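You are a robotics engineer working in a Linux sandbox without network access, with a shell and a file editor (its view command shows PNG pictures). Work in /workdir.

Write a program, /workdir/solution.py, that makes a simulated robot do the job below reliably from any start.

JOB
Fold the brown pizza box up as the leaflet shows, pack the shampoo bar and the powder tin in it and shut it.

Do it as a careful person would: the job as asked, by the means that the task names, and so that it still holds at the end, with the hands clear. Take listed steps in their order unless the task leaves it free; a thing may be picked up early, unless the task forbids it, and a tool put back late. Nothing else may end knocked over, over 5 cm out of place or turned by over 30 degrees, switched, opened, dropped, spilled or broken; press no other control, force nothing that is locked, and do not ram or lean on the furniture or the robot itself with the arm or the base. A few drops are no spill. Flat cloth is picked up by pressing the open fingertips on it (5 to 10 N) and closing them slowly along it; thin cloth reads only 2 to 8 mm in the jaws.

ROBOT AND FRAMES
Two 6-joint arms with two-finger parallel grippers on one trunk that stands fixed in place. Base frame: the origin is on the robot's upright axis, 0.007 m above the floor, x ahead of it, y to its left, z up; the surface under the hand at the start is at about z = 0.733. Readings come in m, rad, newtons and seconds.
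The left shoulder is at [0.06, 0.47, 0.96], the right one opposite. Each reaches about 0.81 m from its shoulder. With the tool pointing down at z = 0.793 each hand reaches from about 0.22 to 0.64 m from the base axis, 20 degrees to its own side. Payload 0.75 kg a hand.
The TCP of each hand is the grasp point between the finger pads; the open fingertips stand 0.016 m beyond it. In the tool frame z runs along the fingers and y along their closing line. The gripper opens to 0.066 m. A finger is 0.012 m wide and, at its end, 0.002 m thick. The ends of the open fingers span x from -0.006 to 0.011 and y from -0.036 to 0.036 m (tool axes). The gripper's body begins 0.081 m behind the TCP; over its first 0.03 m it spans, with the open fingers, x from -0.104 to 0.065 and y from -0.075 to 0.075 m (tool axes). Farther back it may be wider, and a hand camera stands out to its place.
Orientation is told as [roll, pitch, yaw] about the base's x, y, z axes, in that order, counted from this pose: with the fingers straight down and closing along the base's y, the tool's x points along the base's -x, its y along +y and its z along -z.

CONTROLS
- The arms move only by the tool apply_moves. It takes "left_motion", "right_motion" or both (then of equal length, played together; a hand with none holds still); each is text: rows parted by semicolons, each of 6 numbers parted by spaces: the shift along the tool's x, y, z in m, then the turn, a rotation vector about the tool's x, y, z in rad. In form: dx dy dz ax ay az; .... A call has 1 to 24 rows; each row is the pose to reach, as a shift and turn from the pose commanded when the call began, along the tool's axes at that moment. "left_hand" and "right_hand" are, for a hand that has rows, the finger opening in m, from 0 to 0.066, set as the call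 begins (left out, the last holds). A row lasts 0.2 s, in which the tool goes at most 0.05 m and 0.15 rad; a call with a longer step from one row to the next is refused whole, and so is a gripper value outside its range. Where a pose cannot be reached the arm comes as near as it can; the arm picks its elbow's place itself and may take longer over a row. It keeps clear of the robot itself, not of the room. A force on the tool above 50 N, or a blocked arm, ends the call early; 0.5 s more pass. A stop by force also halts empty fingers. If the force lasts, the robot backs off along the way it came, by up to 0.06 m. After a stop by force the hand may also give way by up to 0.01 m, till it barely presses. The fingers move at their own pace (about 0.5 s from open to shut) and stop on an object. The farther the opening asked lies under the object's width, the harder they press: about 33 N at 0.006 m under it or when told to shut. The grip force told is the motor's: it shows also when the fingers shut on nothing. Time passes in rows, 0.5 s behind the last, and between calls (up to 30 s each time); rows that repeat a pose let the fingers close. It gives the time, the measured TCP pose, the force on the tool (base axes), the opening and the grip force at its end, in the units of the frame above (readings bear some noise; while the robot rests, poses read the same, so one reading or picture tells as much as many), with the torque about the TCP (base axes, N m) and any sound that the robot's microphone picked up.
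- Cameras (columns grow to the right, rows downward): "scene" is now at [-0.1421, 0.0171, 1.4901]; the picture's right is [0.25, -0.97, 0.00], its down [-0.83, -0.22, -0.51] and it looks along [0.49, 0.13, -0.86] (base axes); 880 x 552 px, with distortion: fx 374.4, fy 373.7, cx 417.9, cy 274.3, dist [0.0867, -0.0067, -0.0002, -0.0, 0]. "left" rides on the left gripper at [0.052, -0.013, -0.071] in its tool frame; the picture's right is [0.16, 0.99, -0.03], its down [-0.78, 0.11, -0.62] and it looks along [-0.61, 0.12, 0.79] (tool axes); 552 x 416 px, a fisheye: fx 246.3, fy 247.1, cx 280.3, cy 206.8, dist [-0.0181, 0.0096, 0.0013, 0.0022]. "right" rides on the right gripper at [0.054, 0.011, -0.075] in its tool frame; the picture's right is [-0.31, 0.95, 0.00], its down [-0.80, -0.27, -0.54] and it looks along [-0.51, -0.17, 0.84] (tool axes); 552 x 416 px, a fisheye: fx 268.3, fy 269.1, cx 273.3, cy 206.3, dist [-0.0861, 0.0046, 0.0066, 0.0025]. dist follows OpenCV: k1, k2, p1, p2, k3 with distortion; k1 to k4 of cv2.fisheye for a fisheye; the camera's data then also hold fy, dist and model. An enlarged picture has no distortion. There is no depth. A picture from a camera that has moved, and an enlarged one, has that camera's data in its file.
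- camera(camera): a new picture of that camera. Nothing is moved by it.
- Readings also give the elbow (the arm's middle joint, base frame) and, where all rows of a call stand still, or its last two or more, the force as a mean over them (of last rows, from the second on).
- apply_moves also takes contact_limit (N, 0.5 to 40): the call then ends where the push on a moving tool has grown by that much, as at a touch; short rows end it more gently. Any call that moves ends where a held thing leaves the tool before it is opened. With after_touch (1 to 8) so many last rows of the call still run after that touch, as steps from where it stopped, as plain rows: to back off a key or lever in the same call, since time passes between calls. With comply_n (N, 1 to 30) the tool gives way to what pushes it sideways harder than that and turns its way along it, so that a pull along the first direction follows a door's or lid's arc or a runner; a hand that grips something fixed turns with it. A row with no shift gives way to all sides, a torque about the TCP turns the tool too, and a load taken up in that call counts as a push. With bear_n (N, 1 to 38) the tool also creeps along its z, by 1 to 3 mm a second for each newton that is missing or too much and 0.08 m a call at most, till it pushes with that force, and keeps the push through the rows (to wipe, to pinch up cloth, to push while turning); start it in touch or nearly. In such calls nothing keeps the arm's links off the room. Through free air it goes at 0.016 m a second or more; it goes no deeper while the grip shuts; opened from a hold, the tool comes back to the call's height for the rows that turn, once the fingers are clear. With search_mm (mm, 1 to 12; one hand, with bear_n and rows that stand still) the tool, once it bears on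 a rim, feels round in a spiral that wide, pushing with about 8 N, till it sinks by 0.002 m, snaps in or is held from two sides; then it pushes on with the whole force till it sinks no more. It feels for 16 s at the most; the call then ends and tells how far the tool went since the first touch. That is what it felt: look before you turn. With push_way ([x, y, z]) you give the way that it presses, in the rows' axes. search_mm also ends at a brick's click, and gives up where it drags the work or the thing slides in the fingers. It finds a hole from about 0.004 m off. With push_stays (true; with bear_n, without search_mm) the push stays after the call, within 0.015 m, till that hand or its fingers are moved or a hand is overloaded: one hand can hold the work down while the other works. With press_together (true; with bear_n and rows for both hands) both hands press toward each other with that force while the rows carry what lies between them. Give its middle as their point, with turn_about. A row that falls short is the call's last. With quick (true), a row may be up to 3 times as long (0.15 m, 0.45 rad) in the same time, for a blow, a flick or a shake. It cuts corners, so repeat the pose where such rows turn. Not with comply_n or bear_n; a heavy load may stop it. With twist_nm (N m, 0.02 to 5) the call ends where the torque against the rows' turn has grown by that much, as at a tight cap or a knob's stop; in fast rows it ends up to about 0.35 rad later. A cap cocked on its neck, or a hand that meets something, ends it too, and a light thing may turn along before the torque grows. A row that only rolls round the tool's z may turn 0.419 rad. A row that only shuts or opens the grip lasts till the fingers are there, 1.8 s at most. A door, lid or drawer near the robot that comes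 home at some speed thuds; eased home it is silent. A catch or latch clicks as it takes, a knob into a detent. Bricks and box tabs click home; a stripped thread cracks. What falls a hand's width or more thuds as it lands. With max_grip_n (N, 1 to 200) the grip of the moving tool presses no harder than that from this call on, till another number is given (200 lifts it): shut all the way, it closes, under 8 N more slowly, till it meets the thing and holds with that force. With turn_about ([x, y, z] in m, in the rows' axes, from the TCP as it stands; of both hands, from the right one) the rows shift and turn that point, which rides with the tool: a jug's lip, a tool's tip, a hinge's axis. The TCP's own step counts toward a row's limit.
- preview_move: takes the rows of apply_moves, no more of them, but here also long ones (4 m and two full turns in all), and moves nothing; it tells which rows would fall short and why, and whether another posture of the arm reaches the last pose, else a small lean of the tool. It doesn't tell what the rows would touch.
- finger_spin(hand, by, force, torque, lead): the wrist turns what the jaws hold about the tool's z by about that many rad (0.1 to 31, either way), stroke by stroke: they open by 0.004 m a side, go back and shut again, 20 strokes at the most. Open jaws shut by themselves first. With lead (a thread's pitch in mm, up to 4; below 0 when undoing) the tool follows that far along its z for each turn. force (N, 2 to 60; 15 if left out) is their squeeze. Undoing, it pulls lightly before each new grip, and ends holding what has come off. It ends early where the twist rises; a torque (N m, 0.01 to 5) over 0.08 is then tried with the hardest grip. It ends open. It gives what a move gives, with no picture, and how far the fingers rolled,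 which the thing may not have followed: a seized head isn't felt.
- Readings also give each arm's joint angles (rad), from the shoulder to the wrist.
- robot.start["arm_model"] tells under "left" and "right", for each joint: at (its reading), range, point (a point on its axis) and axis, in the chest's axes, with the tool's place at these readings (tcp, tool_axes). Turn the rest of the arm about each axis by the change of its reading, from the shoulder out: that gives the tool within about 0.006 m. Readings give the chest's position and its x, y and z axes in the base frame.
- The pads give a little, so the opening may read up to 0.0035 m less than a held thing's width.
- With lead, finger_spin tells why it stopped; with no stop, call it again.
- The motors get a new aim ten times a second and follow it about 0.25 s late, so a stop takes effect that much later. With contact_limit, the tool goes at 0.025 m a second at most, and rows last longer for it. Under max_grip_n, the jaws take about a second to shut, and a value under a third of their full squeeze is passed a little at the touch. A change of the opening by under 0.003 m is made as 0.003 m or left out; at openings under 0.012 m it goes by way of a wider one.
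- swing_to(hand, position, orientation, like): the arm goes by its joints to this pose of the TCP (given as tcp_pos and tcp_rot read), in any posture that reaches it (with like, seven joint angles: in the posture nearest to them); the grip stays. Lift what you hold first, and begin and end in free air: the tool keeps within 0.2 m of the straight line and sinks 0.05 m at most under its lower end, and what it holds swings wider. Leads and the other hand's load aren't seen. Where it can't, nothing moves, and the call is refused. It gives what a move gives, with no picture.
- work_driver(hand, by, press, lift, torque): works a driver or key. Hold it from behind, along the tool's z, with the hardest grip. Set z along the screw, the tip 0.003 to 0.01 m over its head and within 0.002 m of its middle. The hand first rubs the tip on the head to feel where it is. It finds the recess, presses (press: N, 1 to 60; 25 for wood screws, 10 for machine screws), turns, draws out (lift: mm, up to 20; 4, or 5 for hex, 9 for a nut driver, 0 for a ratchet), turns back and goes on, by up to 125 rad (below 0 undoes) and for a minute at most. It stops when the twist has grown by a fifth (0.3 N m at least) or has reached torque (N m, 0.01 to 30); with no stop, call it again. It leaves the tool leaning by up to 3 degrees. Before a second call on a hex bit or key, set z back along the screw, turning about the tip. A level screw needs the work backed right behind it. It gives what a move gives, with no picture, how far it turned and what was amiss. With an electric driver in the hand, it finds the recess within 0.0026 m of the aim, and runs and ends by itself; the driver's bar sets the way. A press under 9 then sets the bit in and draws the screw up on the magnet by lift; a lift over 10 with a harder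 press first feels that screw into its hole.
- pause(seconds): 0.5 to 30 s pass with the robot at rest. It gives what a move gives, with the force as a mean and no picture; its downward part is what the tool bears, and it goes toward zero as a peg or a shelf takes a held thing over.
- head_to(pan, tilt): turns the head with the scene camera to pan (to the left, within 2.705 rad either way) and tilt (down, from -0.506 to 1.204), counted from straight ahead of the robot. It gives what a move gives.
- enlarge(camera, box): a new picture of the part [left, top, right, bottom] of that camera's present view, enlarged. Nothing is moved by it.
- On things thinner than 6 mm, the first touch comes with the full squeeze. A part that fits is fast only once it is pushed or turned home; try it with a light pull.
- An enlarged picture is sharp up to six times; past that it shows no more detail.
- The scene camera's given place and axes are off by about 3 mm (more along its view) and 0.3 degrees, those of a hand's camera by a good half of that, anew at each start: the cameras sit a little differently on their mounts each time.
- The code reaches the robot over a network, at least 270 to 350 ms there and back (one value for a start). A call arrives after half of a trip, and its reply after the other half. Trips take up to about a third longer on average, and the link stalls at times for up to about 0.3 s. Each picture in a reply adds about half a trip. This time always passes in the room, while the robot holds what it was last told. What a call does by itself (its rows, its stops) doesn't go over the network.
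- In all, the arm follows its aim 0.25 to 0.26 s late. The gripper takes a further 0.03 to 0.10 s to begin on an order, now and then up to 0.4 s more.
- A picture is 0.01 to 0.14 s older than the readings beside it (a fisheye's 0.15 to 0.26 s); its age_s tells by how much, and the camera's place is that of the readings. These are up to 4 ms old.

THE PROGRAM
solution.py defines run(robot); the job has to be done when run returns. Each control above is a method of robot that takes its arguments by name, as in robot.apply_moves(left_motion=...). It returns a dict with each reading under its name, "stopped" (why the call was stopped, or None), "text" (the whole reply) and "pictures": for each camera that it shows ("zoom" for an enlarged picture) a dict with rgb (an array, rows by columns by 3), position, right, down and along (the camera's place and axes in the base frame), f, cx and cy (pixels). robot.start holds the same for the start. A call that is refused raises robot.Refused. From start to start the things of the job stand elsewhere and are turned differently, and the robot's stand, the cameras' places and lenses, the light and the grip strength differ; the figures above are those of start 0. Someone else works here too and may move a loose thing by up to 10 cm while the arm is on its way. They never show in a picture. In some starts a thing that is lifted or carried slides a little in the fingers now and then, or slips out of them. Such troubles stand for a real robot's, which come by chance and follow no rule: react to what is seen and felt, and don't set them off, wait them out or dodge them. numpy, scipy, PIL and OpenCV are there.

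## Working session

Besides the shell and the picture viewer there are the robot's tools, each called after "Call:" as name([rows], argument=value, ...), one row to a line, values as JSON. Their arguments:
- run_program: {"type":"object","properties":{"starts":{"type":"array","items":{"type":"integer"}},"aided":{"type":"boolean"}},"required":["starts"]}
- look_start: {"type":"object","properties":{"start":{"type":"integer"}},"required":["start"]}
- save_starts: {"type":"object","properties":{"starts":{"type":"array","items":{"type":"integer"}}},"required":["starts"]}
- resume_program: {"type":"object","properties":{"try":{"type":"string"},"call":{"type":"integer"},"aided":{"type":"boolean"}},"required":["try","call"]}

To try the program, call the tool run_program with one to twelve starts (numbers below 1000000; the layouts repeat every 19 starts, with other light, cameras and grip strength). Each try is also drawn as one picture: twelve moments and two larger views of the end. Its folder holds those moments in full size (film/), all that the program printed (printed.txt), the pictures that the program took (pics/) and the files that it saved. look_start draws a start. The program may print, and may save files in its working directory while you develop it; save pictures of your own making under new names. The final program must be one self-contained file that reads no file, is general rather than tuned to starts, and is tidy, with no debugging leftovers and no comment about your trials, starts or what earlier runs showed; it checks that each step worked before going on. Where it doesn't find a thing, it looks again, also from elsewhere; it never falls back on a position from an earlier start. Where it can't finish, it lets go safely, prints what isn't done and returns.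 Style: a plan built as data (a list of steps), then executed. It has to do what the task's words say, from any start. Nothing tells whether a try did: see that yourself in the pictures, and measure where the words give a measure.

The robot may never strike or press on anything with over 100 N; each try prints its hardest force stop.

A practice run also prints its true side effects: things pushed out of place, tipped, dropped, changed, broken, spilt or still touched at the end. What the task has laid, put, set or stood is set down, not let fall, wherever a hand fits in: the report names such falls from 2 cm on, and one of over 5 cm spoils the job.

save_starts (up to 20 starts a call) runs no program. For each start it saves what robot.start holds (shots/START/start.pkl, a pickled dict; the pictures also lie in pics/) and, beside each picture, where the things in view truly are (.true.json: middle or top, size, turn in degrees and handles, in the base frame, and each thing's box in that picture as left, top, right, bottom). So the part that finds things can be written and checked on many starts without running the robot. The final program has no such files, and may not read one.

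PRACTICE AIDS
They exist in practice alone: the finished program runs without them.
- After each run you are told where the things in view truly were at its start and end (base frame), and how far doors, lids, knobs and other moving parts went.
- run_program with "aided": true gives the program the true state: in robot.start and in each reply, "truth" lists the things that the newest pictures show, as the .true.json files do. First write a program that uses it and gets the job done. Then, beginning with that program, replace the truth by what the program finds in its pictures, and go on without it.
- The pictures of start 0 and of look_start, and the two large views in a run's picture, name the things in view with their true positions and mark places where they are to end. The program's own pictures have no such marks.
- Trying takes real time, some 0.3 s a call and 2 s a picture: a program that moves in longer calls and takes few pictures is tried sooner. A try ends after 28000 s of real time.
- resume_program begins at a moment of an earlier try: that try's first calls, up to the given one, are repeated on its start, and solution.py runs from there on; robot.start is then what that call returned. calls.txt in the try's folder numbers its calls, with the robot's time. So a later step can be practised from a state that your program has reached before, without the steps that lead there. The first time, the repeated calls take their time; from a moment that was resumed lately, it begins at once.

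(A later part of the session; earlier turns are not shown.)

```bash
cd /workdir && cat src/30_box.py src/40_vision.py src/50_job.py
```

```text
# ------------------------------------------------------------------------------------- the box
# The box's own axes start on the table under the middle of its base: x goes to the far side and
# y to the front wall. Outlines are those of the flat blank and begin with the panel's crease.

Panel = namedtuple('Panel', 'parent crease outline')
CARD = 3.0
HALF_WIDTH, HALF_LENGTH, WALL = 81.5, 76.6, 48.0
EAR_CREASE, ROLL_CREASE, FRONT_EDGE, LID_CREASE, FLAP_CREASE = 73.3, 131.4, 177.5, -124.6, -267.7
SIDES, ENDS = {'far': 1, 'near': -1}, {'front': 1, 'back': -1}


def blank_panels():
    def strip(parent, crease, start, end, half, end_half):
        return Panel(parent, crease,
                     np.array([(-half, start), (half, start), (end_half, end), (-end_half, end)]))

    panels = {
        'base': strip(None, None, -HALF_LENGTH, HALF_LENGTH, HALF_WIDTH, HALF_WIDTH),
        'front wall': strip('base', 'front wall', HALF_LENGTH, HALF_LENGTH + WALL, 82.3, 82.3),
        'wall top': strip('front wall', 'roll', HALF_LENGTH + WALL, ROLL_CREASE, 78.5, 78.5),
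        'inner wall': strip('wall top', 'roll', ROLL_CREASE, FRONT_EDGE, 78.5, 76),
        'back wall': strip('base', 'back wall', -HALF_LENGTH, LID_CREASE, HALF_WIDTH, HALF_WIDTH),
        'lid': strip('back wall', 'lid', LID_CREASE, FLAP_CREASE, 77, 77),
        'flap': strip('lid', 'flap', FLAP_CREASE, -306.8, 72.5, 61)}
    for side, sign in SIDES.items():
        for name, parent, outline in (
                ('side', 'base', [(81.5, -73.3), (81.5, 73.3), (129.6, 73.3), (129.6, -73.3)]),
                ('front ear', f'{side} side',
                 [(84.4, 73.3), (127.7, 73.3), (127.7, 112.5), (117.8, 132.9), (84.4, 132.9)]),
                ('back ear', f'{side} side',
                 [(84.4, -73.3), (127.7, -73.3), (127.7, -108), (118, -128.7), (84.4, -128.7)]),
                ('wing', 'lid', [(77, -260.5), (77, -130.5), (88, -133), (97, -140), (105.5, -151),
                                 (117.3, -174), (117.3, -245)])):
            name = f'{side} {name}'
            panels[name] = Panel(parent, name, np.array(outline) * (sign, 1))
    return panels


def outward_normals(outline):
    normals = unit(np.roll(outline, -1, axis=0) - outline) @ [[0, -1], [1, 0]]
    return normals * np.sign(normals[0] @ (outline[0] - outline.mean(axis=0)))


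def half_planes(outline):
    normals = outward_normals(outline)
    return np.resize(np.c_[normals, np.sum(normals * outline, axis=1)], (7, 3)).T


def within_panels(flat):
    """For each panel, which of its row of points (x, y of the flat blank) lie on it."""
    return (flat @ BOUNDS[:, :2] < BOUNDS[:, 2:]).all(axis=2)


def edge_samples(spacing=7):
    """Points along all outlines: each one's panel, place and outward normal."""
    rows = []
    for index, (_, _, outline) in enumerate(PANELS.values()):
        for start, end, normal in zip(outline, np.roll(outline, -1, 0), outward_normals(outline)):
            count = max(1, int(np.linalg.norm(end - start) / spacing))
            rows += [(index, *(start + (end - start) * (k + 0.5) / count), 0, *normal, 0)
                     for k in range(count)]
    rows = np.array(rows)
    return rows[:, 0].astype(int), rows[:, 1:4], rows[:, 4:]


PANELS = blank_panels()
CREASES = {name: (np.r_[outline[0], 0], np.cross(Z, np.r_[outward_normals(outline)[0], 0]))
           for name, (_, _, outline) in PANELS.items()}
BOUNDS = np.array([half_planes(panel.outline) for panel in PANELS.values()])
EDGE_PANEL, EDGE_POINT, EDGE_NORMAL = edge_samples()
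EDGE_IS_CUT = ~within_panels((EDGE_POINT + EDGE_NORMAL)[None, :, :2]).any(axis=0)


class Box:
    """Where the box stands and how far each of its creases is folded."""

    def __init__(self, place, angles=None):
        self.place = place
        self.angles = angles or {panel.crease: 0.0 for panel in PANELS.values()}

    def at(self, point, axes=np.eye(3)):
        return self.place @ pose(point, axes)

    def way(self, vector):
        return self.place[:3, :3] @ vector

    def folded(self, angles):
        return Box(self.place, {**self.angles, **angles})

    def moved(self, place):
        return Box(place, self.angles)

    def frames(self):
        """For each panel, the pose that takes its flat outline to the middle of its card."""
        frames = {}
        for name, panel in PANELS.items():
            point, axis = CREASES[name]
            parent = frames[panel.parent] if panel.parent else self.at(CARD / 2 * Z)
            frames[name] = parent @ swung(point, axis * self.angles[panel.crease])
        return frames

    def stack(self):
        return np.array(list(self.frames().values()))

    def edge_points(self, chosen, flat):
        frames = self.stack()[EDGE_PANEL[chosen]]
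        return np.einsum('nij,...nj->...ni', frames[:, :3, :3], flat) + frames[:, :3, 3]

    def first_hit(self, eye, points):
        """What share of the way to each point the line of sight goes before it meets card."""
        frames = self.stack()
        local = (np.r_[[eye], points] - frames[:, None, :3, 3]) @ frames[:, :3, :3]
        start, way = local[:, :1], local[:, 1:] - local[:, :1]
        share = (np.sign(start[..., 2]) * CARD / 2 - start[..., 2]) / (way[..., 2] + 1e-9)
        met = within_panels((start + share[..., None] * way)[..., :2]) & (share > 0)
        return np.where(met, share, np.inf).min(axis=0)


# ------------------------------------------------------------------------------ seeing the box

PLATE = (np.eye(4), np.array([[(-400, -700, 700)], [(179, 700, 834)]], float))
EDGE_BLEED = 0.55
SLIDING, LEVEL, FLOATING = (0, 1, 5), (0, 1, 2, 5), (0, 1, 2, 3, 4, 5)

Edges = namedtuple('Edges', 'chosen flat pixels normals weights')


def sample(image, pixels):
    return map_coordinates(image, [pixels[..., 1], pixels[..., 0]], order=1, mode='nearest')


def blurred(image, sigma):
    return cv2.GaussianBlur(image, (0, 0), sigma)


class View:
    """A picture with its camera's pose and lens, and the robot's blocks that stand in its way."""

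    def __init__(self, rgb, place, lens, screens=()):
        self.rgb, self.place, self.lens, self.screens = np.float32(rgb), place, lens, screens
        self.eye, self.size = place[:3, 3], np.array(rgb.shape[1::-1])
        flute = np.ones((1 + 2 * int(lens['f'] / 650),) * 2)
        red, _, blue = cv2.split(blurred(cv2.morphologyEx(self.rgb, cv2.MORPH_OPEN, flute), 0.7))
        cast = np.percentile((red / (blue + 1))[red >= 0.5 * np.percentile(red, 90)], 25)
        self.brown = (red - cast * blue) / (blurred(cv2.dilate(red, np.ones((13, 13))), 4) + 25)
        lit = np.float32(red > 0.45 * np.percentile(red, 90))
        self.card = np.clip(4 * self.brown / np.percentile(self.brown, 92) - 2, -lit, 1)

    def moved(self, place, screens):
        """The same camera at another place, to tell what it would have in sight."""
        other = copy.copy(self)
        other.place, other.eye, other.screens = place, place[:3, 3], screens
        return other

    def project(self, points):
        x, y, z = np.moveaxis(carry(inverse(self.place), points), -1, 0)
        radius, k = np.hypot(x, y) + 1e-9, self.lens.get('dist', (0, 0))
        if self.lens.get('model') == 'fisheye':
            slant = np.arctan2(radius, z)
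        else:
            slant, k = radius / np.maximum(z, 1), k[:2]
        scale = slant * np.polyval([*k[::-1], 1], slant ** 2) / radius
        return np.stack([self.lens['cx'] + self.lens['f'] * scale * x,
                         self.lens['cy'] + self.lens.get('fy', self.lens['f']) * scale * y], -1)

    def onto_level(self, points, height):
        """Where the lines of sight through some points meet a level plane."""
        rays = points - self.eye
        return self.eye + rays * (height - self.eye[2]) / rays[..., 2:]

    def shows(self, points):
        """Which points lie within the picture and not behind the robot."""
        pixels = self.project(points)
        seen = ((pixels > 5) & (pixels < self.size - 6)).all(axis=1)
        if self.lens.get('model') == 'fisheye':
            seen &= np.linalg.norm(pixels - self.size / 2, axis=1) < 0.48 * self.size[0]
        for place, corners in self.screens:
            eye = carry(inverse(place), self.eye)
            shares = (corners - eye)[:, None] / (carry(inverse(place), points) - eye + 1e-9)[:, None]
            enter, leave = shares.min(axis=0).max(axis=2), shares.max(axis=0).min(axis=2)
            seen &= ~((0 < enter) & (enter < np.minimum(leave, 1))).any(axis=1)
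        return seen

    def from_above(self, centre, reach, grain):
        """The same sight as a map of a level plane, with x down its rows and y along them."""
        counts = np.int32(np.array(reach) / grain)
        grid = np.mgrid[-counts[0]:counts[0] + 1, -counts[1]:counts[1] + 1, :1][..., 0]
        pixels = np.float32(self.project(centre + grain * np.moveaxis(grid, 0, -1)))
        drop = self.eye - centre
        smooth = blurred(self.rgb, 0.35 * grain * self.lens['f'] / np.linalg.norm(drop))
        rgb = cv2.remap(smooth, pixels, None, cv2.INTER_LINEAR, borderMode=cv2.BORDER_REPLICATE)
        row, column = counts + drop[:2] / grain
        lens = {'f': drop[2] / grain, 'cx': column, 'cy': row}
        return View(rgb, pose(self.eye, np.stack([Y, X, -Z], axis=1)), lens, self.screens)


def visible_edges(box, view):
    """The outline points at which a brown face ends against a dark cut or the background."""
    frames = box.stack()
    eyes = np.einsum('pji,pj->pi', frames[:, :3, :3], view.eye - frames[:, :3, 3])
    sight = unit(eyes[EDGE_PANEL] - EDGE_POINT)
    flat = EDGE_POINT + np.sign(sight) * Z * CARD / 2
    points, beyond, along = box.edge_points(
        slice(None), np.array([flat, flat + 1.5 * EDGE_NORMAL, flat + np.cross(Z, EDGE_NORMAL)]))
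    in_front, behind = box.first_hit(view.eye, np.r_[points, beyond]).reshape(2, -1)
    cut_shows = EDGE_IS_CUT & (np.sum(sight * EDGE_NORMAL, axis=1) > 0.25)
    chosen = np.flatnonzero((cut_shows | np.isinf(behind)) & (in_front > 0.998)
                            & (np.abs(sight[:, 2]) > 0.08))
    chosen = chosen[view.shows(points[chosen])]
    pixels, beyond, along = view.project(np.array([points, beyond, along])[:, chosen])
    normals = unit(along - pixels) @ [[0, 1], [-1, 0]]
    normals *= np.sign(np.sum(normals * (beyond - pixels), axis=1, keepdims=True))
    slant = np.sum(sight * np.cross(Z, EDGE_NORMAL), axis=1)[chosen]
    return Edges(chosen, flat[chosen], pixels, normals, np.sqrt(1 - slant ** 2))


def brown_drop(view, edges, offsets, span=1.2):
    """How much the brown falls off outward, at some offsets (pixels) from each edge point."""
    normals = edges.normals[:, None]
    pixels = (edges.pixels[:, None] + np.asarray(offsets)[:, None] * normals
              + np.multiply.outer((-3, -1, 1, 3), normals @ [[0, 1], [-1, 0]]))
    inside, outside = sample(view.brown, np.array([pixels - span * normals, pixels + span * normals]))
    return np.mean(inside - outside, axis=0)


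def agreement(box, view):
    """How well the picture bears out each visible edge point (0 to 1), and their weights."""
    edges = visible_edges(box, view)
    drop = brown_drop(view, edges, (-1, 0, 1), span=2).max(axis=1)
    return np.clip(drop / 0.1, 0, 1), edges.weights


def support(box, view, par=0.4):
    agree, weights = agreement(box, view)
    return (agree - par) @ weights


def cover(box, view):
    """By what area the card outweighs the background within the box's silhouette."""
    inside = np.zeros(view.card.shape, np.uint8)
    for frame, (_, _, outline) in zip(box.stack(), PANELS.values()):
        corners = np.vstack([np.insert(outline, 2, z, axis=1) for z in (-CARD / 2, CARD / 2)])
        cv2.fillPoly(inside, [cv2.convexHull(np.int32(view.project(carry(frame, corners)) + 0.5))], 1)
    grain = np.linalg.norm(box.place[:3, 3] - view.eye) / view.lens['f']
    return view.card[inside > 0].sum() * grain ** 2


def likeness(box, view):
    agree, weights = agreement(box, view)
    return agree @ weights / (weights.sum() + 3)


def pulled(box, view, edges, targets, freedoms, creases, slack):
    """The box, changed so that its edges pass through the target pixels."""
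    def changed(numbers):
        motion = np.zeros(6)
        motion[list(freedoms)] = numbers[:len(freedoms)]
        angles = {name: box.angles[name] + by for name, by in zip(creases, numbers[len(freedoms):])}
        return box.moved(box.place @ nudge(motion)).folded(angles)

    def misses(numbers):
        pixels = view.project(changed(numbers).edge_points(edges.chosen, edges.flat))
        return np.r_[np.sum((pixels - targets) * edges.normals, axis=1) * edges.weights,
                     0.03 * numbers]

    start = np.zeros(len(freedoms) + len(creases))
    return changed(least_squares(misses, start, loss='cauchy', f_scale=slack, max_nfev=15).x)


def fitted(box, view, freedoms=SLIDING, creases=(), reaches=(20, 12, 6, 3)):
    """Draws the box onto the nearby edges of a picture, in rounds of shrinking reach (pixels)."""
    for reach in reaches:
        edges = visible_edges(box, view)
        offsets = np.linspace(-reach, reach, 49)
        drop = brown_drop(view, edges, offsets) * (1 - 0.3 * (offsets / max(reach, 12)) ** 2)
        best = offsets[drop.argmax(axis=1)]
        found = (drop.max(axis=1) > 0.035) & (np.abs(best) < reach)
        edges = Edges(*(part[found] for part in edges))
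        targets = edges.pixels + (best[found, None] + EDGE_BLEED) * edges.normals
        box = pulled(box, view, edges, targets, freedoms, creases, reach / 5)
    return box


def searched(box, view, turns, freedoms=SLIDING):
    """Looks for the box all over a picture, turned by each of some angles."""
    slope = -np.dstack(np.gradient(blurred(view.brown, 2))[::-1])
    slope /= np.linalg.norm(slope, axis=2, keepdims=True) + 0.015
    margin = view.size // 2
    slope = np.pad(slope, [(margin[1],) * 2, (margin[0],) * 2, (0, 0)])
    trials = []
    for angle in turns:
        turned = box.moved(box.at((0, 0, 0), turn(angle * Z)))
        edges = visible_edges(turned, view)
        stencil = np.zeros((*view.brown.shape, 2), np.float32)
        stencil[tuple(np.int32(edges.pixels.round()).T[::-1])] = edges.normals
        _, score, _, spot = cv2.minMaxLoc(cv2.matchTemplate(slope, stencil, cv2.TM_CCORR))
        trials.append((score, turned, edges, spot - margin))
    _, turned, edges, shift = max(trials, key=lambda trial: trial[0])
    return pulled(turned, view, edges, edges.pixels + shift, freedoms, (), 1000)


def scanned(box, view, crease, low, high):
    """The box with one crease at the angle, within limits, that suits the picture best."""
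    def merit(trial):
        surprise = min(abs(trial.angles[crease] - box.angles[crease]), 40)
        return support(trial, view, 0.7) + cover(trial, view) / 25 - surprise / 20

    step = 1 if crease in ('back wall', 'lid', 'roll') else 2
    return max((box.folded({crease: angle}) for angle in np.arange(low, high + 1, step)), key=merit)


# ---------------------------------------------------------------------- looking and calibrating

BENCH = np.array([420, -50, 742.])
HEAD_POSES = ((0, 0.95), (-0.4, 0.85), (0.4, 0.85))
GOOD_LIKENESS = 0.6
OVER_WALLS = 80
KEPT_BEND = 0.62
ARM_PLAY = np.repeat([0.5, 0.12], 3)

Sighting = namedtuple('Sighting', 'arm joints hand scale')


class Job:
    """The robot and what is known of the work."""

    def __init__(self, robot):
        self.link = Link(robot)
        self.arms = self.left, self.right = self.link.left, self.link.right
        self.head_poses = itertools.cycle(HEAD_POSES)
        self.scene_fix, self.calibrated = np.eye(4), False
        self.box = self.overview = self.clutter = self.goal = None
        self.bends, self.goods = {}, {}

    def level(self, height):
        return self.box.place[2, 3] + height

    def lifted(self, place, height=OVER_WALLS):
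        return shifted(place, max(0, self.level(height) - place[2, 3]) * Z)

    def expect(self, angles):
        self.box = self.box.folded(angles)

    def overbend(self, crease, usual):
        """How far to bend a crease so that it rests upright, going by how it sprang back before."""
        if crease in self.bends and self.box.angles[crease] > 70:
            usual = self.bends[crease] + (90 - self.box.angles[crease]) / KEPT_BEND
        self.bends[crease] = min(usual, 174)
        return self.bends[crease]

    def view(self, picture, fix):
        axes = np.stack([picture[key] for key in ('right', 'down', 'along')], axis=1)
        place = pose(np.array(picture['position']) * 1000, Rotation.from_matrix(axes).as_matrix())
        screens = [PLATE, *self.left.screens(), *self.right.screens()]
        return View(picture['rgb'], fix @ place, picture, screens)

    def picture(self, camera):
        return self.link.call('camera', camera=camera)['pictures'][camera]

    def hand_view(self, arm):
        hand = shifted(arm.tip, arm.drop * Z) @ arm.mount
        return self.view(self.picture(arm.name), hand @ inverse(arm.reading))

    def survey(self):
        self.overview = self.view(self.picture('scene'), self.scene_fix)
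        return self.overview

    def turn_head(self):
        pan, tilt = next(self.head_poses)
        self.link.call('head_to', pan=pan, tilt=tilt)
        self.survey()

    def close_up(self, points, margin=14):
        """An enlarged picture of the scene that takes in the given points."""
        pixels, size = self.overview.project(points), self.overview.size
        low, high = pixels.min(axis=0) - margin, pixels.max(axis=0) + margin
        half = np.clip(max((high - low) / size), 1 / 6, 1) * size / 2
        middle = np.clip((low + high) / 2, half, size - half)
        frame = [int(edge) for edge in (*(middle - half), *(middle + half))]
        reply = self.link.call('enlarge', camera='scene', box=frame)
        return self.view(reply['pictures']['zoom'], self.scene_fix)

    def close_up_around(self, middle, reach):
        return self.close_up(middle + np.r_[reach, 0] * [(-1, -1, 0), (-1, 1, 0), (1, 0, 0)], 4)

    def box_view(self):
        return self.close_up(self.box.edge_points(slice(None), EDGE_POINT))

    def seek(self, turns):
        """Finds the box roughly, wherever on the bench it is."""
        middle = np.r_[BENCH[:2], self.box.place[2, 3]]
        plan = self.survey().from_above(middle, (400, 800), 4)
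        box = searched(self.box, plan, turns)
        self.box = fitted(searched(box, plan, (-2, 0, 2)), self.overview, reaches=(5, 3, 2))

    def look(self, ranges=None):
        """Measures where the box stands, and the given creases within their ranges of angles."""
        ranges, freedoms = ranges or {}, SLIDING if self.calibrated else LEVEL
        wall, lid = self.box.angles['back wall'], self.box.angles['lid']
        if wall > 0:
            ranges = {'back wall': (wall - 20, min(wall + 15, 90)), 'lid': (lid - 4, lid + 4), **ranges}
        for _ in range(3):
            view = self.box_view()
            box = fitted(self.box, view, freedoms)
            for crease, limits in ranges.items():
                box = scanned(box, view, crease, *limits)
            box = fitted(box, view, freedoms, list(ranges), (6, 3))
            if likeness(box, view) > GOOD_LIKENESS:
                self.box = box
                return box
            self.seek(range(-48, 49, 4))
        raise Trouble('the box is not to be made out')


def find_blank(job):
    job.turn_head()
    for arm in job.arms:
        arm.settle()
        arm.park()
    job.box = Box(pose(BENCH))
    job.seek(range(-180, 180, 4))
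    job.look()


def certainty(blank, view, hand):
    """A matrix that scales an error of the hand's pose by how surely its camera would show it."""
    edges = visible_edges(blank, view)
    points = carry(inverse(hand), blank.edge_points(edges.chosen, edges.flat))
    slopes = edges.weights * np.array([
        np.sum((view.project(carry(hand @ nudge(step), points)) - edges.pixels) * edges.normals, 1)
        for step in np.eye(6)])
    doubt = np.linalg.inv(slopes @ slopes.T + 1e-4 * np.eye(6)) + np.diag(ARM_PLAY ** 2)
    return np.linalg.cholesky(np.linalg.inv(doubt)).T


def viewpoints(job, arm, count=8):
    """Poses from which the hand's camera sees the blank well, in very different postures."""
    camera = job.view(job.link.robot.start['pictures'][arm.name], inverse(arm.first_reading))
    choices = []
    for x, y, height, forward, outward, spin in np.random.default_rng(0).uniform(
            (320, -330, 70, -25, -5, -160), (410, 150, 190, 10, 45, 160), (1000, 6)):
        place = pose((x, y, job.box.place[2, 3] + height),
                     upright(forward, -arm.sense * outward, spin))
        if arm.leeway(place) > 0.25 and len(choices) < 300:
            view = camera.moved(place @ camera.place, [PLATE, (place, hand_blocks(WIDE_OPEN))])
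            choices.append((np.linalg.det(certainty(job.box, view, place)), arm.joints_for(place)))
    if len(choices) < 4 * count:
        raise Trouble(f'the {arm.name} hand has no good view of the blank')
    choices.sort(key=lambda choice: -choice[0])
    postures = np.array([joints for _, joints in choices[:len(choices) // 4]])
    chosen = [postures[0]]
    while len(chosen) < count:
        apart = np.linalg.norm((postures[:, None] - chosen) * (2, 2, 2, 2, 2, 1), axis=2)
        chosen.append(postures[apart.min(axis=1).argmax()])
    return [arm.pose_at(joints) for joints in sorted(chosen, key=lambda joints: joints[5])]


def solve_offsets(job, sightings, blank):
    """Fits the arms' joint offsets, their cameras' mounts and the blank's pose to the sightings.

    Returns the blank's pose and by how many standard errors each sighting disagrees.
    """
    spread = np.r_[np.tile(np.repeat([0.02, 0.05, 1.5, 0.2], 3), 2), 15, 15, 10, 1]

    def adopt(numbers):
        numbers = numbers * spread
        for arm, own in zip(job.arms, numbers[:24].reshape(2, 12)):
            arm.offsets, arm.mount = own[:6], nudge(own[6:])
        return blank @ pose(numbers[24:27], turn(numbers[27] * Z))

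    def misses(numbers):
        place = adopt(numbers)
        return np.concatenate([
            scale @ difference(place @ hand, arm.pose_at(joints + arm.offsets) @ arm.mount)
            for arm, joints, hand, scale in sightings] + [numbers])

    result = least_squares(misses, np.zeros(28), loss='soft_l1', f_scale=2, max_nfev=20)
    return adopt(result.x), np.sqrt(np.mean(result.fun[:-28].reshape(-1, 6) ** 2, axis=1))


def calibrate(job):
    """Uses the flat blank as a target to bring both arms and the scene camera into agreement."""
    before = blank = job.look()
    sightings, misses = [], [np.inf]
    for arm in (job.right, job.left):
        for place in viewpoints(job, arm):
            arm.travel(place, grip=WIDE_OPEN)
            arm.settle()
            view, hand = job.hand_view(arm), arm.tip @ arm.mount
            guesses = blank, searched(blank, view, (-4, 0, 4), FLOATING)
            seen = max((fitted(guess, view, FLOATING, (), (24, 16, 10, 6, 3, 2))
                        for guess in guesses), key=lambda box: support(box, view))
            if support(seen, view) > 20 and likeness(seen, view) > GOOD_LIKENESS:
                sightings.append(Sighting(arm, arm.joints_for(arm.reading),
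                                          inverse(seen.place) @ hand, certainty(seen, view, hand)))
                found, misses = solve_offsets(job, sightings, before.place)
                blank = blank.moved(found)
        arm.park()
    view = job.box_view()
    drift = np.abs(difference(before.place, fitted(before, view).place)).max()
    fewest = min(sum(sighting.arm is arm for sighting in sightings) for arm in job.arms)
    job.calibrated = drift < 1 and fewest >= 5 and np.median(misses) < 3
    if job.calibrated:
        apparent = fitted(before, view, FLOATING, (), (8, 4, 3, 2))
        job.scene_fix = blank.place @ inverse(apparent.place) @ job.scene_fix
        job.box = blank
        job.survey()
```

```bash
cd /workdir && cat src/45_goods_vision.py src/70_pack.py src/90_plan.py; cat dev/tail.py mk.py; cat lg.sh sm.sh dev/pry.py
```

```text
# ---------------------------------------------------------------------------- seeing the goods
# The finders search a map of the bench that reaches so far (x, y) around a point on the table.

Thing = namedtuple('Thing', 'place size')
GOODS_TOP, TRAY_RIM = 24, 12
TRAY_SIZES = ((174, 212), (100, 124))


def map_of(view, middle, reach, height, grain=1):
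    """The logarithm of the colours on a level above the table."""
    return np.log(view.from_above(middle + height * Z, reach, grain).rgb + 15)


def find_bar(view, middle, reach):
    """The bar lies where both its top and its bottom fall within the green silhouette."""
    silhouettes = []
    for height in (GOODS_TOP, 6):
        red, green, blue = cv2.split(blurred(map_of(view, middle, reach, height), 1))
        tint = green - np.maximum(red, blue)
        plain, strongest = np.percentile(tint, 75), blurred(tint, 3)
        cells = np.argwhere(tint > max(0.1, (plain + strongest.max()) / 2))
        peak = np.unravel_index(strongest.argmax(), tint.shape)
        cells = cells[np.linalg.norm(cells - peak, axis=1) < 105]
        if len(cells) < 300:
            return None
        silhouettes.append(cv2.convexHull(np.float32(cells - reach)))
    area, footprint = cv2.intersectConvexConvex(*silhouettes)
    if area < 2000:
        return None
    centre, (length, width), angle = cv2.minAreaRect(footprint)
    if length < width:
        length, width, angle = width, length, angle + 90
    if 56 < length < 88 and 36 < width < 61:
        return Thing(pose(middle + (*centre, 0), turn(angle * Z)), np.array([length, width]) + 3)
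    return None


def find_tin(view, middle, reach):
    """The tin is the most perfect circle of about its size."""
    along_x, along_y = np.gradient(blurred(map_of(view, middle, reach, GOODS_TOP).mean(axis=2), 0.7))
    slope = along_x + 1j * along_y
    trend = slope ** 2 / (np.abs(slope) ** 2 + 0.012 ** 2)
    spokes = np.add.outer(np.arange(-32, 33), 1j * np.arange(-32, 33))
    trials = []
    for radius in np.arange(19, 31):
        ring = np.clip(1.3 - np.abs(np.abs(spokes) - radius), 0, 1)
        stencil = ring * np.exp(-2j * np.angle(spokes)) / ring.sum()
        _, roundness, _, (y, x) = cv2.minMaxLoc(fftconvolve(trend, stencil, mode='same').real)
        trials.append((roundness, x - reach[0], y - reach[1], 0))
    roundness, *offset = max(trials)
    return Thing(pose(middle + offset), np.array([59, 59])) if roundness > 0.62 else None


def outlines(view, middle, reach, height, grain):
    """Points at which sharp edges show, as if they were all at one height."""
    light = map_of(view, middle, reach, height, grain).mean(axis=2)
    sharp = np.abs(blurred(light, 0.8) - blurred(light, 1.8)) > 0.02
    _, labels, stats, _ = cv2.connectedComponentsWithStats(
        cv2.morphologyEx(np.uint8(sharp), cv2.MORPH_CLOSE, np.ones((3, 3))))
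    cells = np.argwhere(sharp & (stats[labels, cv2.CC_STAT_AREA] > 150))
    return middle + np.c_[cells * grain - reach, np.full(len(cells), height)]


def find_tray(points, middle):
    """The rectangle of a tray's size around a place that takes in most of the outline points."""
    trials, marks = [], np.arange(-180, 181, 2)
    gaps = marks - marks[:, None]
    for angle in range(0, 180, 2):
        local = (points - middle) @ turn(angle * Z)
        pairs = []
        for axis, (least, most) in enumerate(TRAY_SIZES):
            across = local[np.abs(local[:, 1 - axis]) < 60, axis]
            counts = np.sqrt(np.sum(np.abs(across - marks[:, None]) < 3, axis=1))
            fits = (least <= gaps) & (gaps <= most) & (marks > 20) & (marks[:, None] < -20)
            _, count, _, ends = cv2.minMaxLoc((counts + counts[:, None]) * fits)
            pairs.append((count, marks[list(ends)].mean(), np.ptp(marks[list(ends)])))
        counts, centre, size = np.transpose(pairs)
        trials.append((counts.sum(), Thing(pose(middle, turn(angle * Z)) @ pose((*centre, 0)), size)))
    return max(trials, key=lambda trial: trial[0])[1]


# -------------------------------------------------------------------------------------- packing
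# A grasp is the hand's pose in a good's axes; a slot is a good's x and y in the box's axes.

Kind = namedtuple('Kind', 'finder turns slots')
GOODS = {
    'bar': Kind(find_bar, (0, 180), list(itertools.product((-25, 25), (12, -6, -24)))),
    'tin': Kind(find_tin, range(0, 360, 15), list(itertools.product((-33, 33), (22, 5, -15, -34))))}
ROOM_INSIDE = ((-72, -73), (72, 62))
CARRYING = 70


def rim(thing, height):
    """Points round a thing at some height; one as wide as it is long is round."""
    ring = np.stack([cos(np.arange(0, 360, 3)), sin(np.arange(0, 360, 3))], axis=1)
    if thing.size[0] > thing.size[1]:
        ring /= np.abs(ring).max(axis=1, keepdims=True)
    return carry(thing.place, np.insert(ring * thing.size / 2, 2, height, axis=1))


def find_goods(job):
    """Looks for both goods all over the bench, then closely where each seems to be."""
    job.goods = {}
    for y in (150, -150):
        middle, reach = np.array([440, y, job.level(0)]), np.array([250, 330])
        view = job.close_up_around(middle, reach)
        for name, kind in GOODS.items():
            rough = None if name in job.goods else kind.finder(view, middle, reach)
            if rough is not None:
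                close = kind.finder(job.close_up(rim(rough, 0)), rough.place[:3, 3], (70, 70))
                job.goods.update({} if close is None else {name: close})
        if len(job.goods) == len(GOODS):
            return


def obstacles(job, name):
    """Points on top of what may be in the hand's way: box, tray, other good and tall clutter."""
    middle, reach = job.goods[name].place[:3, 3], np.array([195, 195])
    view = job.close_up_around(middle, reach)
    points = off_box(job, view, outlines(view, middle, reach, TRAY_RIM, 1.5))
    tray = find_tray(points, middle)
    beyond = (np.abs(carry(inverse(tray.place), points)[:, :2]) > tray.size / 2 + 20).any(axis=1)
    return np.vstack([job.box.edge_points(slice(None), EDGE_POINT), rim(tray, TRAY_RIM),
                      *(points[beyond][::12] + height * Z for height in (35, 70)),
                      *(rim(good, GOODS_TOP) for other, good in job.goods.items() if other != name)])


def free_slots(job, name):
    others = [rim(good, 0) for other, good in job.goods.items() if other != name]
    return [slot for slot in GOODS[name].slots if all(
        np.linalg.norm(points - carry(job.box.place, (*slot, 0)), axis=1).min() > 28
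        for points in others)]


def plan_carry(job, name):
    """The hand, and its poses at the good and in the box, that leave most room all the way."""
    good, turns, points = job.goods[name], GOODS[name].turns, obstacles(job, name)
    slots = [job.box.at((*slot, 0), turn(90 * Z)) for slot in free_slots(job, name)]
    tilts = [swung((0, 2.8 * angle, 0), angle * X) for angle in (-11, 11)]
    low, high = hand_blocks(min(good.size[1] + 10, WIDE_OPEN))

    def ease(arm, place):
        """1 where joints and hand have all the room they need, 0 where either has none."""
        room = min(1, arm.leeway(place) / 0.2)
        if room < 0:
            return -np.inf
        local = carry(inverse(place), points)[:, None]
        return min(room, np.maximum(low - local, local - high).max(axis=2).min() / 5)

    def best(arm, places):
        rated = [(ease(arm, place) - 3 * abs(place[2, 1]), place) for place in places]
        return sorted(rated, key=lambda entry: -entry[0])[:12]

    plans = []
    for arm, lean, height in itertools.product(job.arms, (0, 14, -14, 25, -25, 35, -35), (9, 16)):
        grasps = [pose(height * Z, leaning(angle, lean)) for angle in turns]
        picks = best(arm, [good.place @ grasp @ tilt
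                           for grasp in grasps for tilt in (np.eye(4), *tilts)])
        puts = best(arm, [slot @ grasp for grasp in grasps for slot in slots if picks[0][0] > -5])
        for (at_pick, pick), (at_put, put) in itertools.product(picks, puts):
            effort = (abs(turn_of(put @ inverse(pick))[2]) + 3 * abs(lean)) / 900 + height / 12
            plans.append((min(at_pick, at_put) - effort, arm, pick, put))
    for merit, arm, pick, put in sorted(plans, key=lambda plan: -plan[0]):
        ends = [job.lifted(place, CARRYING) for place in (pick, put)]
        if merit > -5 and min(map(arm.leeway, subdivided([ends], 30, 5)[0])) > 0.03:
            return arm, inverse(good.place) @ pick, inverse(job.box.place) @ put
    raise Trouble(f'neither hand can carry the {name} to the box')


def set_down(job, arm, place):
    arm.move(job.lifted(place, CARRYING), stride=15)
    arm.move(shifted(place, 8 * Z), place, stride=12, rows=3)
    arm.move(push=-2 * Z, rows=2)
    arm.move(grip=arm.opening + 9, push=NO_PUSH, rows=3)
    arm.move(job.lifted(arm.aim), stride=15)


def pack(job, name):
    """Takes a good from wherever it lies and sets it down in the box."""
    clear_view(job)
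    job.look()
    find_goods(job)
    if name not in job.goods:
        job.turn_head()
        raise Trouble(f'the {name} is not in sight')
    arm, grasp, put = plan_carry(job, name)
    good = job.goods[name]
    arm.hop(job.lifted(good.place @ grasp, CARRYING), job.level(230), good.size[1] + 14)
    seen = GOODS[name].finder(job.hand_view(arm), good.place[:3, 3], (70, 70))
    if seen is None or np.linalg.norm(seen.place[:3, 3] - good.place[:3, 3]) > 15:
        raise Trouble(f'the {name} is no longer where it was')
    pick = min((seen.place @ swung((0, 0, 0), angle * Z) @ grasp for angle in (0, 180)),
               key=lambda place: np.linalg.norm(difference(arm.aim, place)[3:]))
    arm.move(job.lifted(pick, CARRYING), shifted(pick, 20 * Z), pick, stride=12)
    arm.move(grip=0, squeeze=15, rows=6)
    if abs(arm.opening - seen.size[1]) > 14:
        raise Trouble(f'the {name} is not between the fingers')
    width, home = arm.opening, pick
    try:
        arm.move(job.lifted(pick, CARRYING), job.lifted(job.box.place @ put, CARRYING), stride=20)
        put = job.look().place @ put
        home = put if arm.leeway(put) > 0 else pick
    finally:
        if arm.opening > width - 12:
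            set_down(job, arm, home)


def packed(name):
    """A check that a good lies in the box, clear of the lid's way and leaving room for the next."""
    def check(job):
        clear_view(job)
        job.look()
        find_goods(job)
        if name not in job.goods:
            return False
        outline = carry(inverse(job.box.place), rim(job.goods[name], 0))[:, :2]
        return (np.clip(outline, *ROOM_INSIDE) == outline).all() and bool(free_slots(job, 'tin'))
    return check


# ------------------------------------------------------------------------------------- the plan

Step = namedtuple('Step', 'name action arguments check tries')


def blank_found(job):
    return job.box is not None


def calibrated(job):
    return job.calibrated


def near_goal(job):
    return at_goal(job, 25, 20)


def folded_to(crease, low, high, widest=115):
    """A check that a crease rests within some angles."""
    def check(job):
        return low <= job.look({crease: (0, widest)}).angles[crease] <= high
    return check


def tabs_home(job):
    return job.link.clicks >= 2


PLAN = [
    Step('find the flat box', find_blank, (), blank_found, 3),
    Step('calibrate on it', calibrate, (), calibrated, 3),
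    Step('drag it within reach', drag_blank, (), near_goal, 6),
    Step('raise the far side', raise_side, ('far',), folded_to('far side', 52, 105), 3),
    Step('square the box up', slide_blank, (FLAT_STAND,), at_goal, 3),
    Step('crease the far side', crease_side, ('far',), folded_to('far side', 72, 105), 3),
    Step('raise the near side', raise_side, ('near',), folded_to('near side', 52, 105), 3),
    Step('crease the near side', crease_side, ('near',), folded_to('near side', 72, 105), 3),
    Step('slide the box nearer', slide_blank, (EAR_STAND,), at_goal, 3),
    *(Step(f'fold the {side} {end} ear in', fold_ear, (side, end),
           folded_to(f'{side} {end} ear', 72, 110), 3) for side in SIDES for end in ENDS),
    Step('roll the front wall over the ears', roll_front, (), folded_to('roll', 40, 70, 70), 3),
    Step('lock its tabs', lock_front, (), tabs_home, 1),
    Step('raise the back wall', raise_back_wall, (), folded_to('back wall', 22, 70, 70), 2),
    Step('fold the near wing', fold_lid_panel, ('near wing', (-104, -228), -10, (90, 90)),
         folded_to('near wing', 45, 100), 3),
    Step('crease the near wing', crease_wing, ('near',), folded_to('near wing', 83, 105), 3),
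    Step('fold the far wing', fold_lid_panel, ('far wing', (104, -228), 17, (65, 65)),
         folded_to('far wing', 45, 100), 3),
    Step('crease the far wing', crease_wing, ('far',), folded_to('far wing', 83, 105), 3),
    Step('fold the flap', fold_lid_panel, ('flap', (0, -286), 0, (None, 20)),
         folded_to('flap', 45, 90), 3),
    *(Step(f'pack the {name}', pack, (name,), packed(name), 6) for name in GOODS),
    Step('crease the lid', crease_lid, (), folded_to('lid', 15, 70, 70), 2),
    Step('shut the lid', shut_lid, (), folded_to('lid', 85, 100, 100), 1),
]


def let_go(job):
    """Opens both hands and draws them back from whatever they touch."""
    for arm in job.arms:
        try:
            arm.move(grip=min(arm.opening + 25, WIDE_OPEN), push=NO_PUSH, rows=4)
            if job.box is not None and arm.aim[2, 3] < job.level(250):
                arm.move(shifted(arm.aim @ pose(-55 * Z), 10 * Z), stride=12)
                arm.travel(job.lifted(arm.aim, 130))
            arm.park()
        except Trouble as trouble:
            print(f'The {arm.name} hand could not draw back: {trouble}.')


def perform(job, step):
    for _ in range(step.tries):
        try:
            step.action(job, *step.arguments)
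            if step.check(job):
                return True
            print(f'Trying to {step.name}: the check did not pass.')
        except Trouble as trouble:
            print(f'Trying to {step.name}: {trouble}.')
            let_go(job)
    return False


def run(robot):
    job = Job(robot)
    for index, step in enumerate(PLAN):
        if not perform(job, step):
            let_go(job)
            print('Not done:', '; '.join(later.name for later in PLAN[index:]) + '.')
            return
    print('The box is folded, packed and shut.')


# ---- development tail
import pickle,time,sys,traceback
np.set_printoptions(precision=1,suppress=True,linewidth=200)
_f=open('log.txt','w')
def log(*a): print(*a,file=_f,flush=True)
TR={}; VIEWS={}; NP=[0]; NC=[0]; STATES={}; JOB=[None]; FRESH=set()
NAMES={'far side':'left side','near side':'right side','far front ear':'left front ear','near front ear':'right front ear','far back ear':'left back ear','near back ear':'right back ear','front wall':'front wall','roll':'inner wall','back wall':'back wall','lid':'lid','far wing':'left lid wing','near wing':'right lid wing','flap':'lid flap'}
SHORT=dict(zip(NAMES,'fs ns ffe nfe fbe nbe fw roll bw lid fwi nwi flap'.split()))
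def note(r):
    if r.get('truth'): FRESH.clear()
    for t in r.get('truth') or []:
        n=t['name'].replace('brown pizza ','').replace('box ',''); TR[n]=t; FRESH.add(n)
def tang(k):
    g=lambda n:TR.get(n,{}).get('now',0) or 0
    return (g('wall top')+g('inner wall'))/2 if k=='roll' else g(NAMES[k])
def tbox():
    if 'box' not in TR: return ''
    return f"{np.array(TR['box']['centre'])*1000} {TR['box'].get('yaw')}"
def angs(): return ' '.join(f"{SHORT[k]}={tang(k):.0f}" for k in NAMES if abs(tang(k))>=1)
LAST={}
_call=Link.call
def call(s,c,**k):
    r=_call(s,c,**k); NP[0]+=len(r.get('pictures') or {}); NC[0]+=1; note(r)
    if c=='apply_moves' and JOB[0] and JOB[0].box is not None:
        job=JOB[0]; f=sys._getframe(1); st=[]
        while f and f.f_code.co_name!='perform':
            if f.f_code.co_name not in('send','play','move'): st.append(f'{f.f_code.co_name}:{f.f_lineno-f.f_code.co_firstlineno}')
            f=f.f_back
        out=f" m{NC[0]} {'/'.join(st[::-1][:2])}"
        for a in job.arms:
            if a.name+'_motion' in k:
                out+=f" {a.name[0]} {carry(inverse(job.box.place),a.tip[:3,3])} e{job.box.place[:3,:3].T@(a.tip[:3,3]-a.aim[:3,3])} r{job.box.place[:3,:3].T@turn_of(a.tip[:3,:3]@a.aim[:3,:3].T)} w{a.opening:.1f} F{np.round(a.told('contact_force')).astype(int)}"
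        ch={n:tang(n) for n in NAMES if abs(tang(n)-LAST.get(n,0))>1.5}; LAST.update(ch)
        out+=' '+' '.join(f'{SHORT[n]}={v:.0f}' for n,v in ch.items())
        if 'box' in TR:
            c=np.r_[np.array(TR['box']['centre'])*1000,TR['box'].get('yaw') or 0]
            if abs(c-LAST.get('box',0)).max()>1.5: LAST['box']=c; out+=f' box{c}'
        if r.get('heard'): out+=f" HEARD {r['heard']}"
        if r.get('stopped'): out+=' STOP '+r['stopped'][:90]
        log(' '.join(out.split()).replace('[ ','[').replace('. ',' ').replace('.]',']'))
    return r
Link.call=call
_view=Job.view
def view(s,p,fix):
    v=_view(s,p,fix); VIEWS[NP[0]]=(fix,v.screens,s.box and (s.box.place,s.box.angles)); return v
Job.view=view
_look=Job.look
def look(s,ranges=None,*a,**k):
    t=time.process_time(); b=_look(s,ranges,*a,**k); VIEWS[NP[0]]+=((b.place,b.angles),ranges,{n:tang(n) for n in NAMES},dict(TR.get('box',{})))
    e=np.r_[carry(b.place,(0,2,0))[:2]-np.array(TR['box']['centre'][:2])*1000,(heading(b.place[:,0])-(TR['box'].get('yaw') or 0))%360-180] if 'box' in TR else b.place[:3,3]
    log(f'L{NC[0]} pic{NP[0]} err{e}',' '.join(f'{SHORT[n]} {b.angles[n]:.0f}/{tang(n):.0f}' for n in ranges or {}),f'like {LIKE[0]:.2f} cpu{time.process_time()-t:.1f}'); return b
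Job.look=look
LIKE=[0]; _like=likeness
def likeness(b,v): LIKE[0]=_like(b,v); return LIKE[0]
def freeze(job):
    d={k:v for k,v in job.__dict__.items() if k not in('link','arms','left','right','head_poses','overview','box')}
    d=pickle.dumps(({k:({n:tuple(g) for n,g in v.items()} if k in('goods','packed') else v) for k,v in d.items()},job.box and (job.box.place,job.box.angles),[{k:v for k,v in a.__dict__.items() if k!='link'} for a in job.arms],
       {k:v for k,v in job.link.reply.items() if k not in('pictures','truth','text')},job.link.clicks,NC[0],TR)); return d
def thaw(robot,blob):
    d,box,arms,reply,clicks,NC[0],tr=pickle.loads(blob); TR.update(tr)
    for k,v in reply.items(): robot.start.setdefault(k,v)
    job=Job(robot); job.__dict__.update({k:({n:Thing(*g) for n,g in v.items()} if k in('goods','packed') else v) for k,v in d.items()}); job.box=Box(*box); job.link.clicks=clicks
    for a,s in zip(job.arms,arms): a.__dict__.update(s)
    job.survey(); return job
def run(robot):
    note(robot.start); job=JOB[0]=thaw(robot,STATE) if STATE else Job(robot)
    names=[s.name for s in PLAN]; first=names.index(FIRST) if FIRST else 0
    try:
        for step in PLAN[first:]:
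            STATES[step.name]=freeze(job); pickle.dump(STATES,open('state.pkl','wb'))
            log(f"S{NC[0]} t{job.link.reply['time_s']:.0f} {step.name} | {tbox()} {angs()}")
            if UNTIL and step.name.startswith(UNTIL): break
            if not perform(job,step): print('FAILED',step.name); let_go(job); break
        if 'extra' in globals(): extra(job)
    except Exception: print(traceback.format_exc()[-900:])
    log(f"S{NC[0]} t{job.link.reply['time_s']:.0f} end | {tbox()} {angs()} cpu {time.process_time():.0f}")
    pickle.dump(VIEWS,open('views.pkl','wb'))
# python mk.py [until=..] [try=045_start4 first=..] [extra=file]
import sys,glob,pickle
A=dict(a.split('=',1) for a in sys.argv[1:]); s=''.join(open(f).read() for f in sorted(glob.glob('/workdir/src/*.py'))); st=first=None
if 'final' not in A:
    if 'try' in A:
        S=pickle.load(open(f"/workdir/runs/{A['try']}/state.pkl",'rb')); first=[k for k in S if k.startswith(A['first'])][0]; st=S[first]; print('resume at call',pickle.loads(st)[5]); first=A.get('as',first)
    s+=open('/workdir/dev/tail.py').read()+(open(A['extra']).read() if 'extra' in A else '')+f"\nUNTIL={A.get('until')!r}\nFIRST={first!r}\nSTATE={st!r}\n"
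open('/workdir/solution.py','w').write(s); compile(s,'s','exec')
# lg.sh run from-pattern [n] : log lines without free-air moves
sed -n "/^S.*$2/,\$p" runs/$1/log.txt | grep -v "/hop:4\|/park:\|/travel:" | head -${3:-40} | sed 's/ like /~/; s/ cpu[0-9.]*$//; s/^\(m[0-9]*\) [a-z_]*:/\1 :/' | sed "s, r\[[^]]*\],,g" | cut -c1-${4:-135}
# sm.sh NNN : last state line of each start of a run
for d in runs/$1_*; do echo "$(basename $d) $(grep '^S' $d/log.txt | tail -1 | cut -c1-170)"; done
import sys,re
for run in sys.argv[1:]:
    print(run); o=''; n=0
    for l in open(f'/workdir/runs/{run}/log.txt'):
        m=re.match(r'L.* ([fn]s) (\S+) like',l)
        if m:
            if '|' in o and n<9: print(o); n+=1
            o=f'{l.split()[0]} {m[1]} {m[2]}'
        m=re.match(r'm\d+ raise_side:\d+/pry:(\d+) r \[(\S+) \S+ (\S+) ?\] e\[(\S+) .*?\] r\[\S+ (\S+) .*?\] w(\S+) F\[(\S+) \S+ (\S+)\](.*)',l)
        if m and m[1] in('13','14','18'):
            a=re.search(r'[fn]s=(\d+)',m[9]); b=re.search(r'box\[(\d+)',m[9])
            o+=f" | z{m[3]} ex{float(m[4]):.0f} r{m[5]} w{float(m[6]):.0f} F{m[7]},{m[8]}"+(f' a{a[1]}' if a else '')+(f' b{b[1]}' if b else '')+(' STOP' if 'STOP' in l else '')
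    if '|' in o and n<9: print(o)
```

```bash
cd /workdir && python dev/pry.py 054_start0 054_start6 054_start23 054_start16 054_start3 | cut -c1-200; ls runs | tail -30
```

```text
054_start0
L112 fs -0/0 | z1.1 ex4 r-0.3 w61 F-1,26 | z0.9 ex8 r-0.5 w42 F11,16 b407 | z2.6 ex-5 r1 w0 F5,11 b405
L121 fs -0/0 | z1.9 ex4 r-0.1 w61 F0,36 | z1 ex10 r-0.8 w34 F11,15
L128 fs -0/0 | z0.8 ex0 r-0 w62 F3,29 | z1 ex2 r0 w54 F6,18 b398 | z2.7 ex-10 r1.3 w0 F3,9 b407
L137 fs 0/0 | z2.2 ex4 r-0.4 w63 F-4,29 | z0.9 ex12 r-1 w30 F12,16
L144 fs -0/0 | z1 ex1 r0.1 w61 F1,26 | z1.4 ex1 r-0.2 w53 F10,16 | z2.3 ex-8 r1.2 w0 F5,7 b407
L153 fs 0/0 | z1.2 ex3 r-0.3 w62 F-7,29 | z0.8 ex8 r-0.4 w44 F11,17 b410 | z2.6 ex-4 r1 w0 F4,12 b409
L162 fs 0/0 | z1.7 ex4 r-0.1 w61 F2,34 | z0.7 ex10 r-0.7 w32 F9,18
L169 fs 0/0 | z0.7 ex0 r0.2 w62 F0,27 | z0.9 ex4 r0 w53 F10,15 b402 | z2.5 ex-8 r1.4 w0 F3,9 b407
L178 fs 0/0 | z2.2 ex3 r-0.2 w62 F1,34 | z1.1 ex11 r-0.9 w27 F10,15 b405
054_start6
L93 fs -0/0 | z2 ex3 r-0.1 w61 F-5,30 | z1.8 ex6 r-0.7 w44 F10,17 | z3.2 ex-12 r2.2 w1 F-1,18 b411
L102 fs -0/0 | z2.4 ex4 r-0.3 w60 F4,33 | z1.7 ex10 r-1.4 w37 F14,16
L109 fs -0/0 | z1.3 ex2 r-0.1 w62 F1,27 | z1.8 ex3 r-0.2 w52 F10,18 b408 | z4.7 ex-14 r2.4 w9 F-1,16 a2
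L118 fs 2/2 | z2.5 ex4 r-0.5 w60 F4,33 | z1.7 ex12 r-1.7 w35 F15,17 a0 b413
L125 fs 3/2 | z1.8 ex3 r0 w62 F10,29 | z1.8 ex1 r0.4 w51 F6,20 | z12.3 ex-2 r0.7 w45 F8,18 a27 b405
L133 fs 7/7 | z2.8 ex0 r0.2 w61 F6,20 | z2.9 ex0 r0.2 w52 F4,11 | z19.9 ex-0 r1 w44 F-4,24 a51 b400
L141 fs 21/21 | z2.9 ex1 r0.1 w59 F5,16 | z3.1 ex1 r0.1 w43 F8,6 b398 | z18.4 ex1 r0.5 w40 F-3,16 a69
L149 fs 34/34 | z3 ex1 r0 w53 F0,10 b396 | z8.6 ex9 r-0.7 w27 F8,8 a46 b392
L156 fs 34/34 | z2.8 ex3 r0.1 w54 F0,13 | z8.9 ex10 r-0.8 w27 F9,6 a46 b396
054_start23
L81 fs 0/0 | z0 ex3 r-0.4 w61 F0,28 | z0.2 ex6 r-0.6 w47 F11,15 b393 | z11.7 ex0 r0.5 w41 F8,15 a24 b384
L89 fs 5/5 | z1.7 ex1 r-0.1 w62 F2,17 | z1.9 ex0 r-0.1 w53 F7,9 | z18.8 ex-2 r1.4 w44 F-6,22 a48 b375
L97 fs 21/20 | z1.5 ex-0 r0.3 w59 F4,15 | z2 ex1 r0.1 w45 F5,5 | z17.7 ex-0 r0.9 w41 F-3,16 a67 b372
L105 fs 33/32 | z1.6 ex1 r0.1 w55 F4,13 | z7 ex8 r-0.5 w29 F9,5 a42 b365
L112 fs 33/32 | z1.9 ex1 r-0 w54 F2,11 | z8.2 ex9 r-0.7 w28 F7,6 a44 b363
L119 fs 33/32 | z2.1 ex1 r-0.2 w54 F3,9 | z7.8 ex9 r-0.8 w28 F7,6 a44 b361
L126 fs 33/32 | z1.9 ex0 r0.1 w54 F-1,10 | z7.3 ex9 r-0.9 w29 F9,5 a42 b358
L133 fs 33/32 | z2.3 ex1 r-0.1 w54 F2,10 | z7.7 ex9 r-0.8 w28 F8,4 a44 b356
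L140 fs 33/32 | z2 ex1 r0 w54 F2,10 | z8.1 ex9 r-0.7 w28 F7,6 a43 b352
054_start16
L80 fs -0/0 | z2.1 ex5 r-0.8 w61 F-5,27 | z1.7 ex5 r-1.2 w44 F11,18 | z12.2 ex-4 r1.4 w43 F9,19 a23 b376
L88 fs 4/4 | z3.1 ex1 r-0.3 w61 F3,18 | z2.9 ex0 r-0 w51 F7,11 | z19.8 ex-2 r1.5 w44 F0,16 a48 b374
L96 fs 19/20 | z3.1 ex2 r-0.3 w58 F7,20 | z2.9 ex2 r-0.1 w43 F9,9 | z18.5 ex1 r1.3 w40 F0,21 a67 b369
L104 fs 30/32 | z3 ex2 r-0.1 w55 F0,10 | z8.6 ex4 r-0.7 w19 F6,6 a60 b364
L111 fs 32/34 | z2.9 ex1 r-0.1 w55 F-2,12 | z5.5 ex3 r-0.4 w14 F5,6 a70
L118 fs 35/37 | z3.1 ex2 r-0.4 w52 F3,11 | z2.7 ex0 r0 w4 F7,3 a83 b373
L133 fs 72/74 | z0.1 ex-1 r0 w30 F-1,12 | z-0.3 ex2 r0.1 w0 F9,0
054_start3
L97 fs -0/0 | z0.6 ex2 r-0.6 w62 F1,24 | z0.7 ex-0 r-0.2 w41 F8,14 b378 | z2.6 ex-18 r3.7 w0 F5,8 b364
L106 fs -0/0 | z0.9 ex1 r-0.4 w61 F-2,29 | z0.8 ex2 r-0.8 w33 F8,13 b358
L113 fs -0/0 | z0.6 ex-2 r-0.1 w61 F2,24 | z1.1 ex-2 r0.2 w42 F7,11 b339 | z2.3 ex-18 r3.6 w0 F2,7 b325
L122 fs -0/0 | z1.9 ex2 r-0.7 w60 F0,29 | z1.3 ex2 r-1 w20 F6,13 b312
L129 fs 65/0 | z2.6 ex-2 r0.2 w34 F2,3 | z3.5 ex-2 r0.1 w1 F4,-4 b295
L147 fs -1/0 | z1.1 ex2 r-0.3 w61 F-1,25 | z1.2 ex4 r-0.7 w42 F7,13 | z1.9 ex-21 r4.7 w0 F4,2 b266
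L158 fs -0/0 | z2.6 ex0 r0.2 w61 F-4,8 STOP
L169 fs -0/0 | z0.8 ex0 r-0.4 w60 F-2,34 | z1.4 ex2 r-0.6 w41 F7,12 b259 | z3 ex-19 r5.7 w0 F5,1 b240
035_start4
036_start4
037_start4
038_start4
039_start4
040_start4
041_start4
043_start0
043_start1
043_start8
044_start1
044_start4
045_start4
046_start2
046_start4
047_start2
048_start2
049_start2
050_start2
051_start2
052_start2
053_start2
054_start0
054_start1
054_start16
054_start18
054_start23
054_start3
054_start6
054_start8
```

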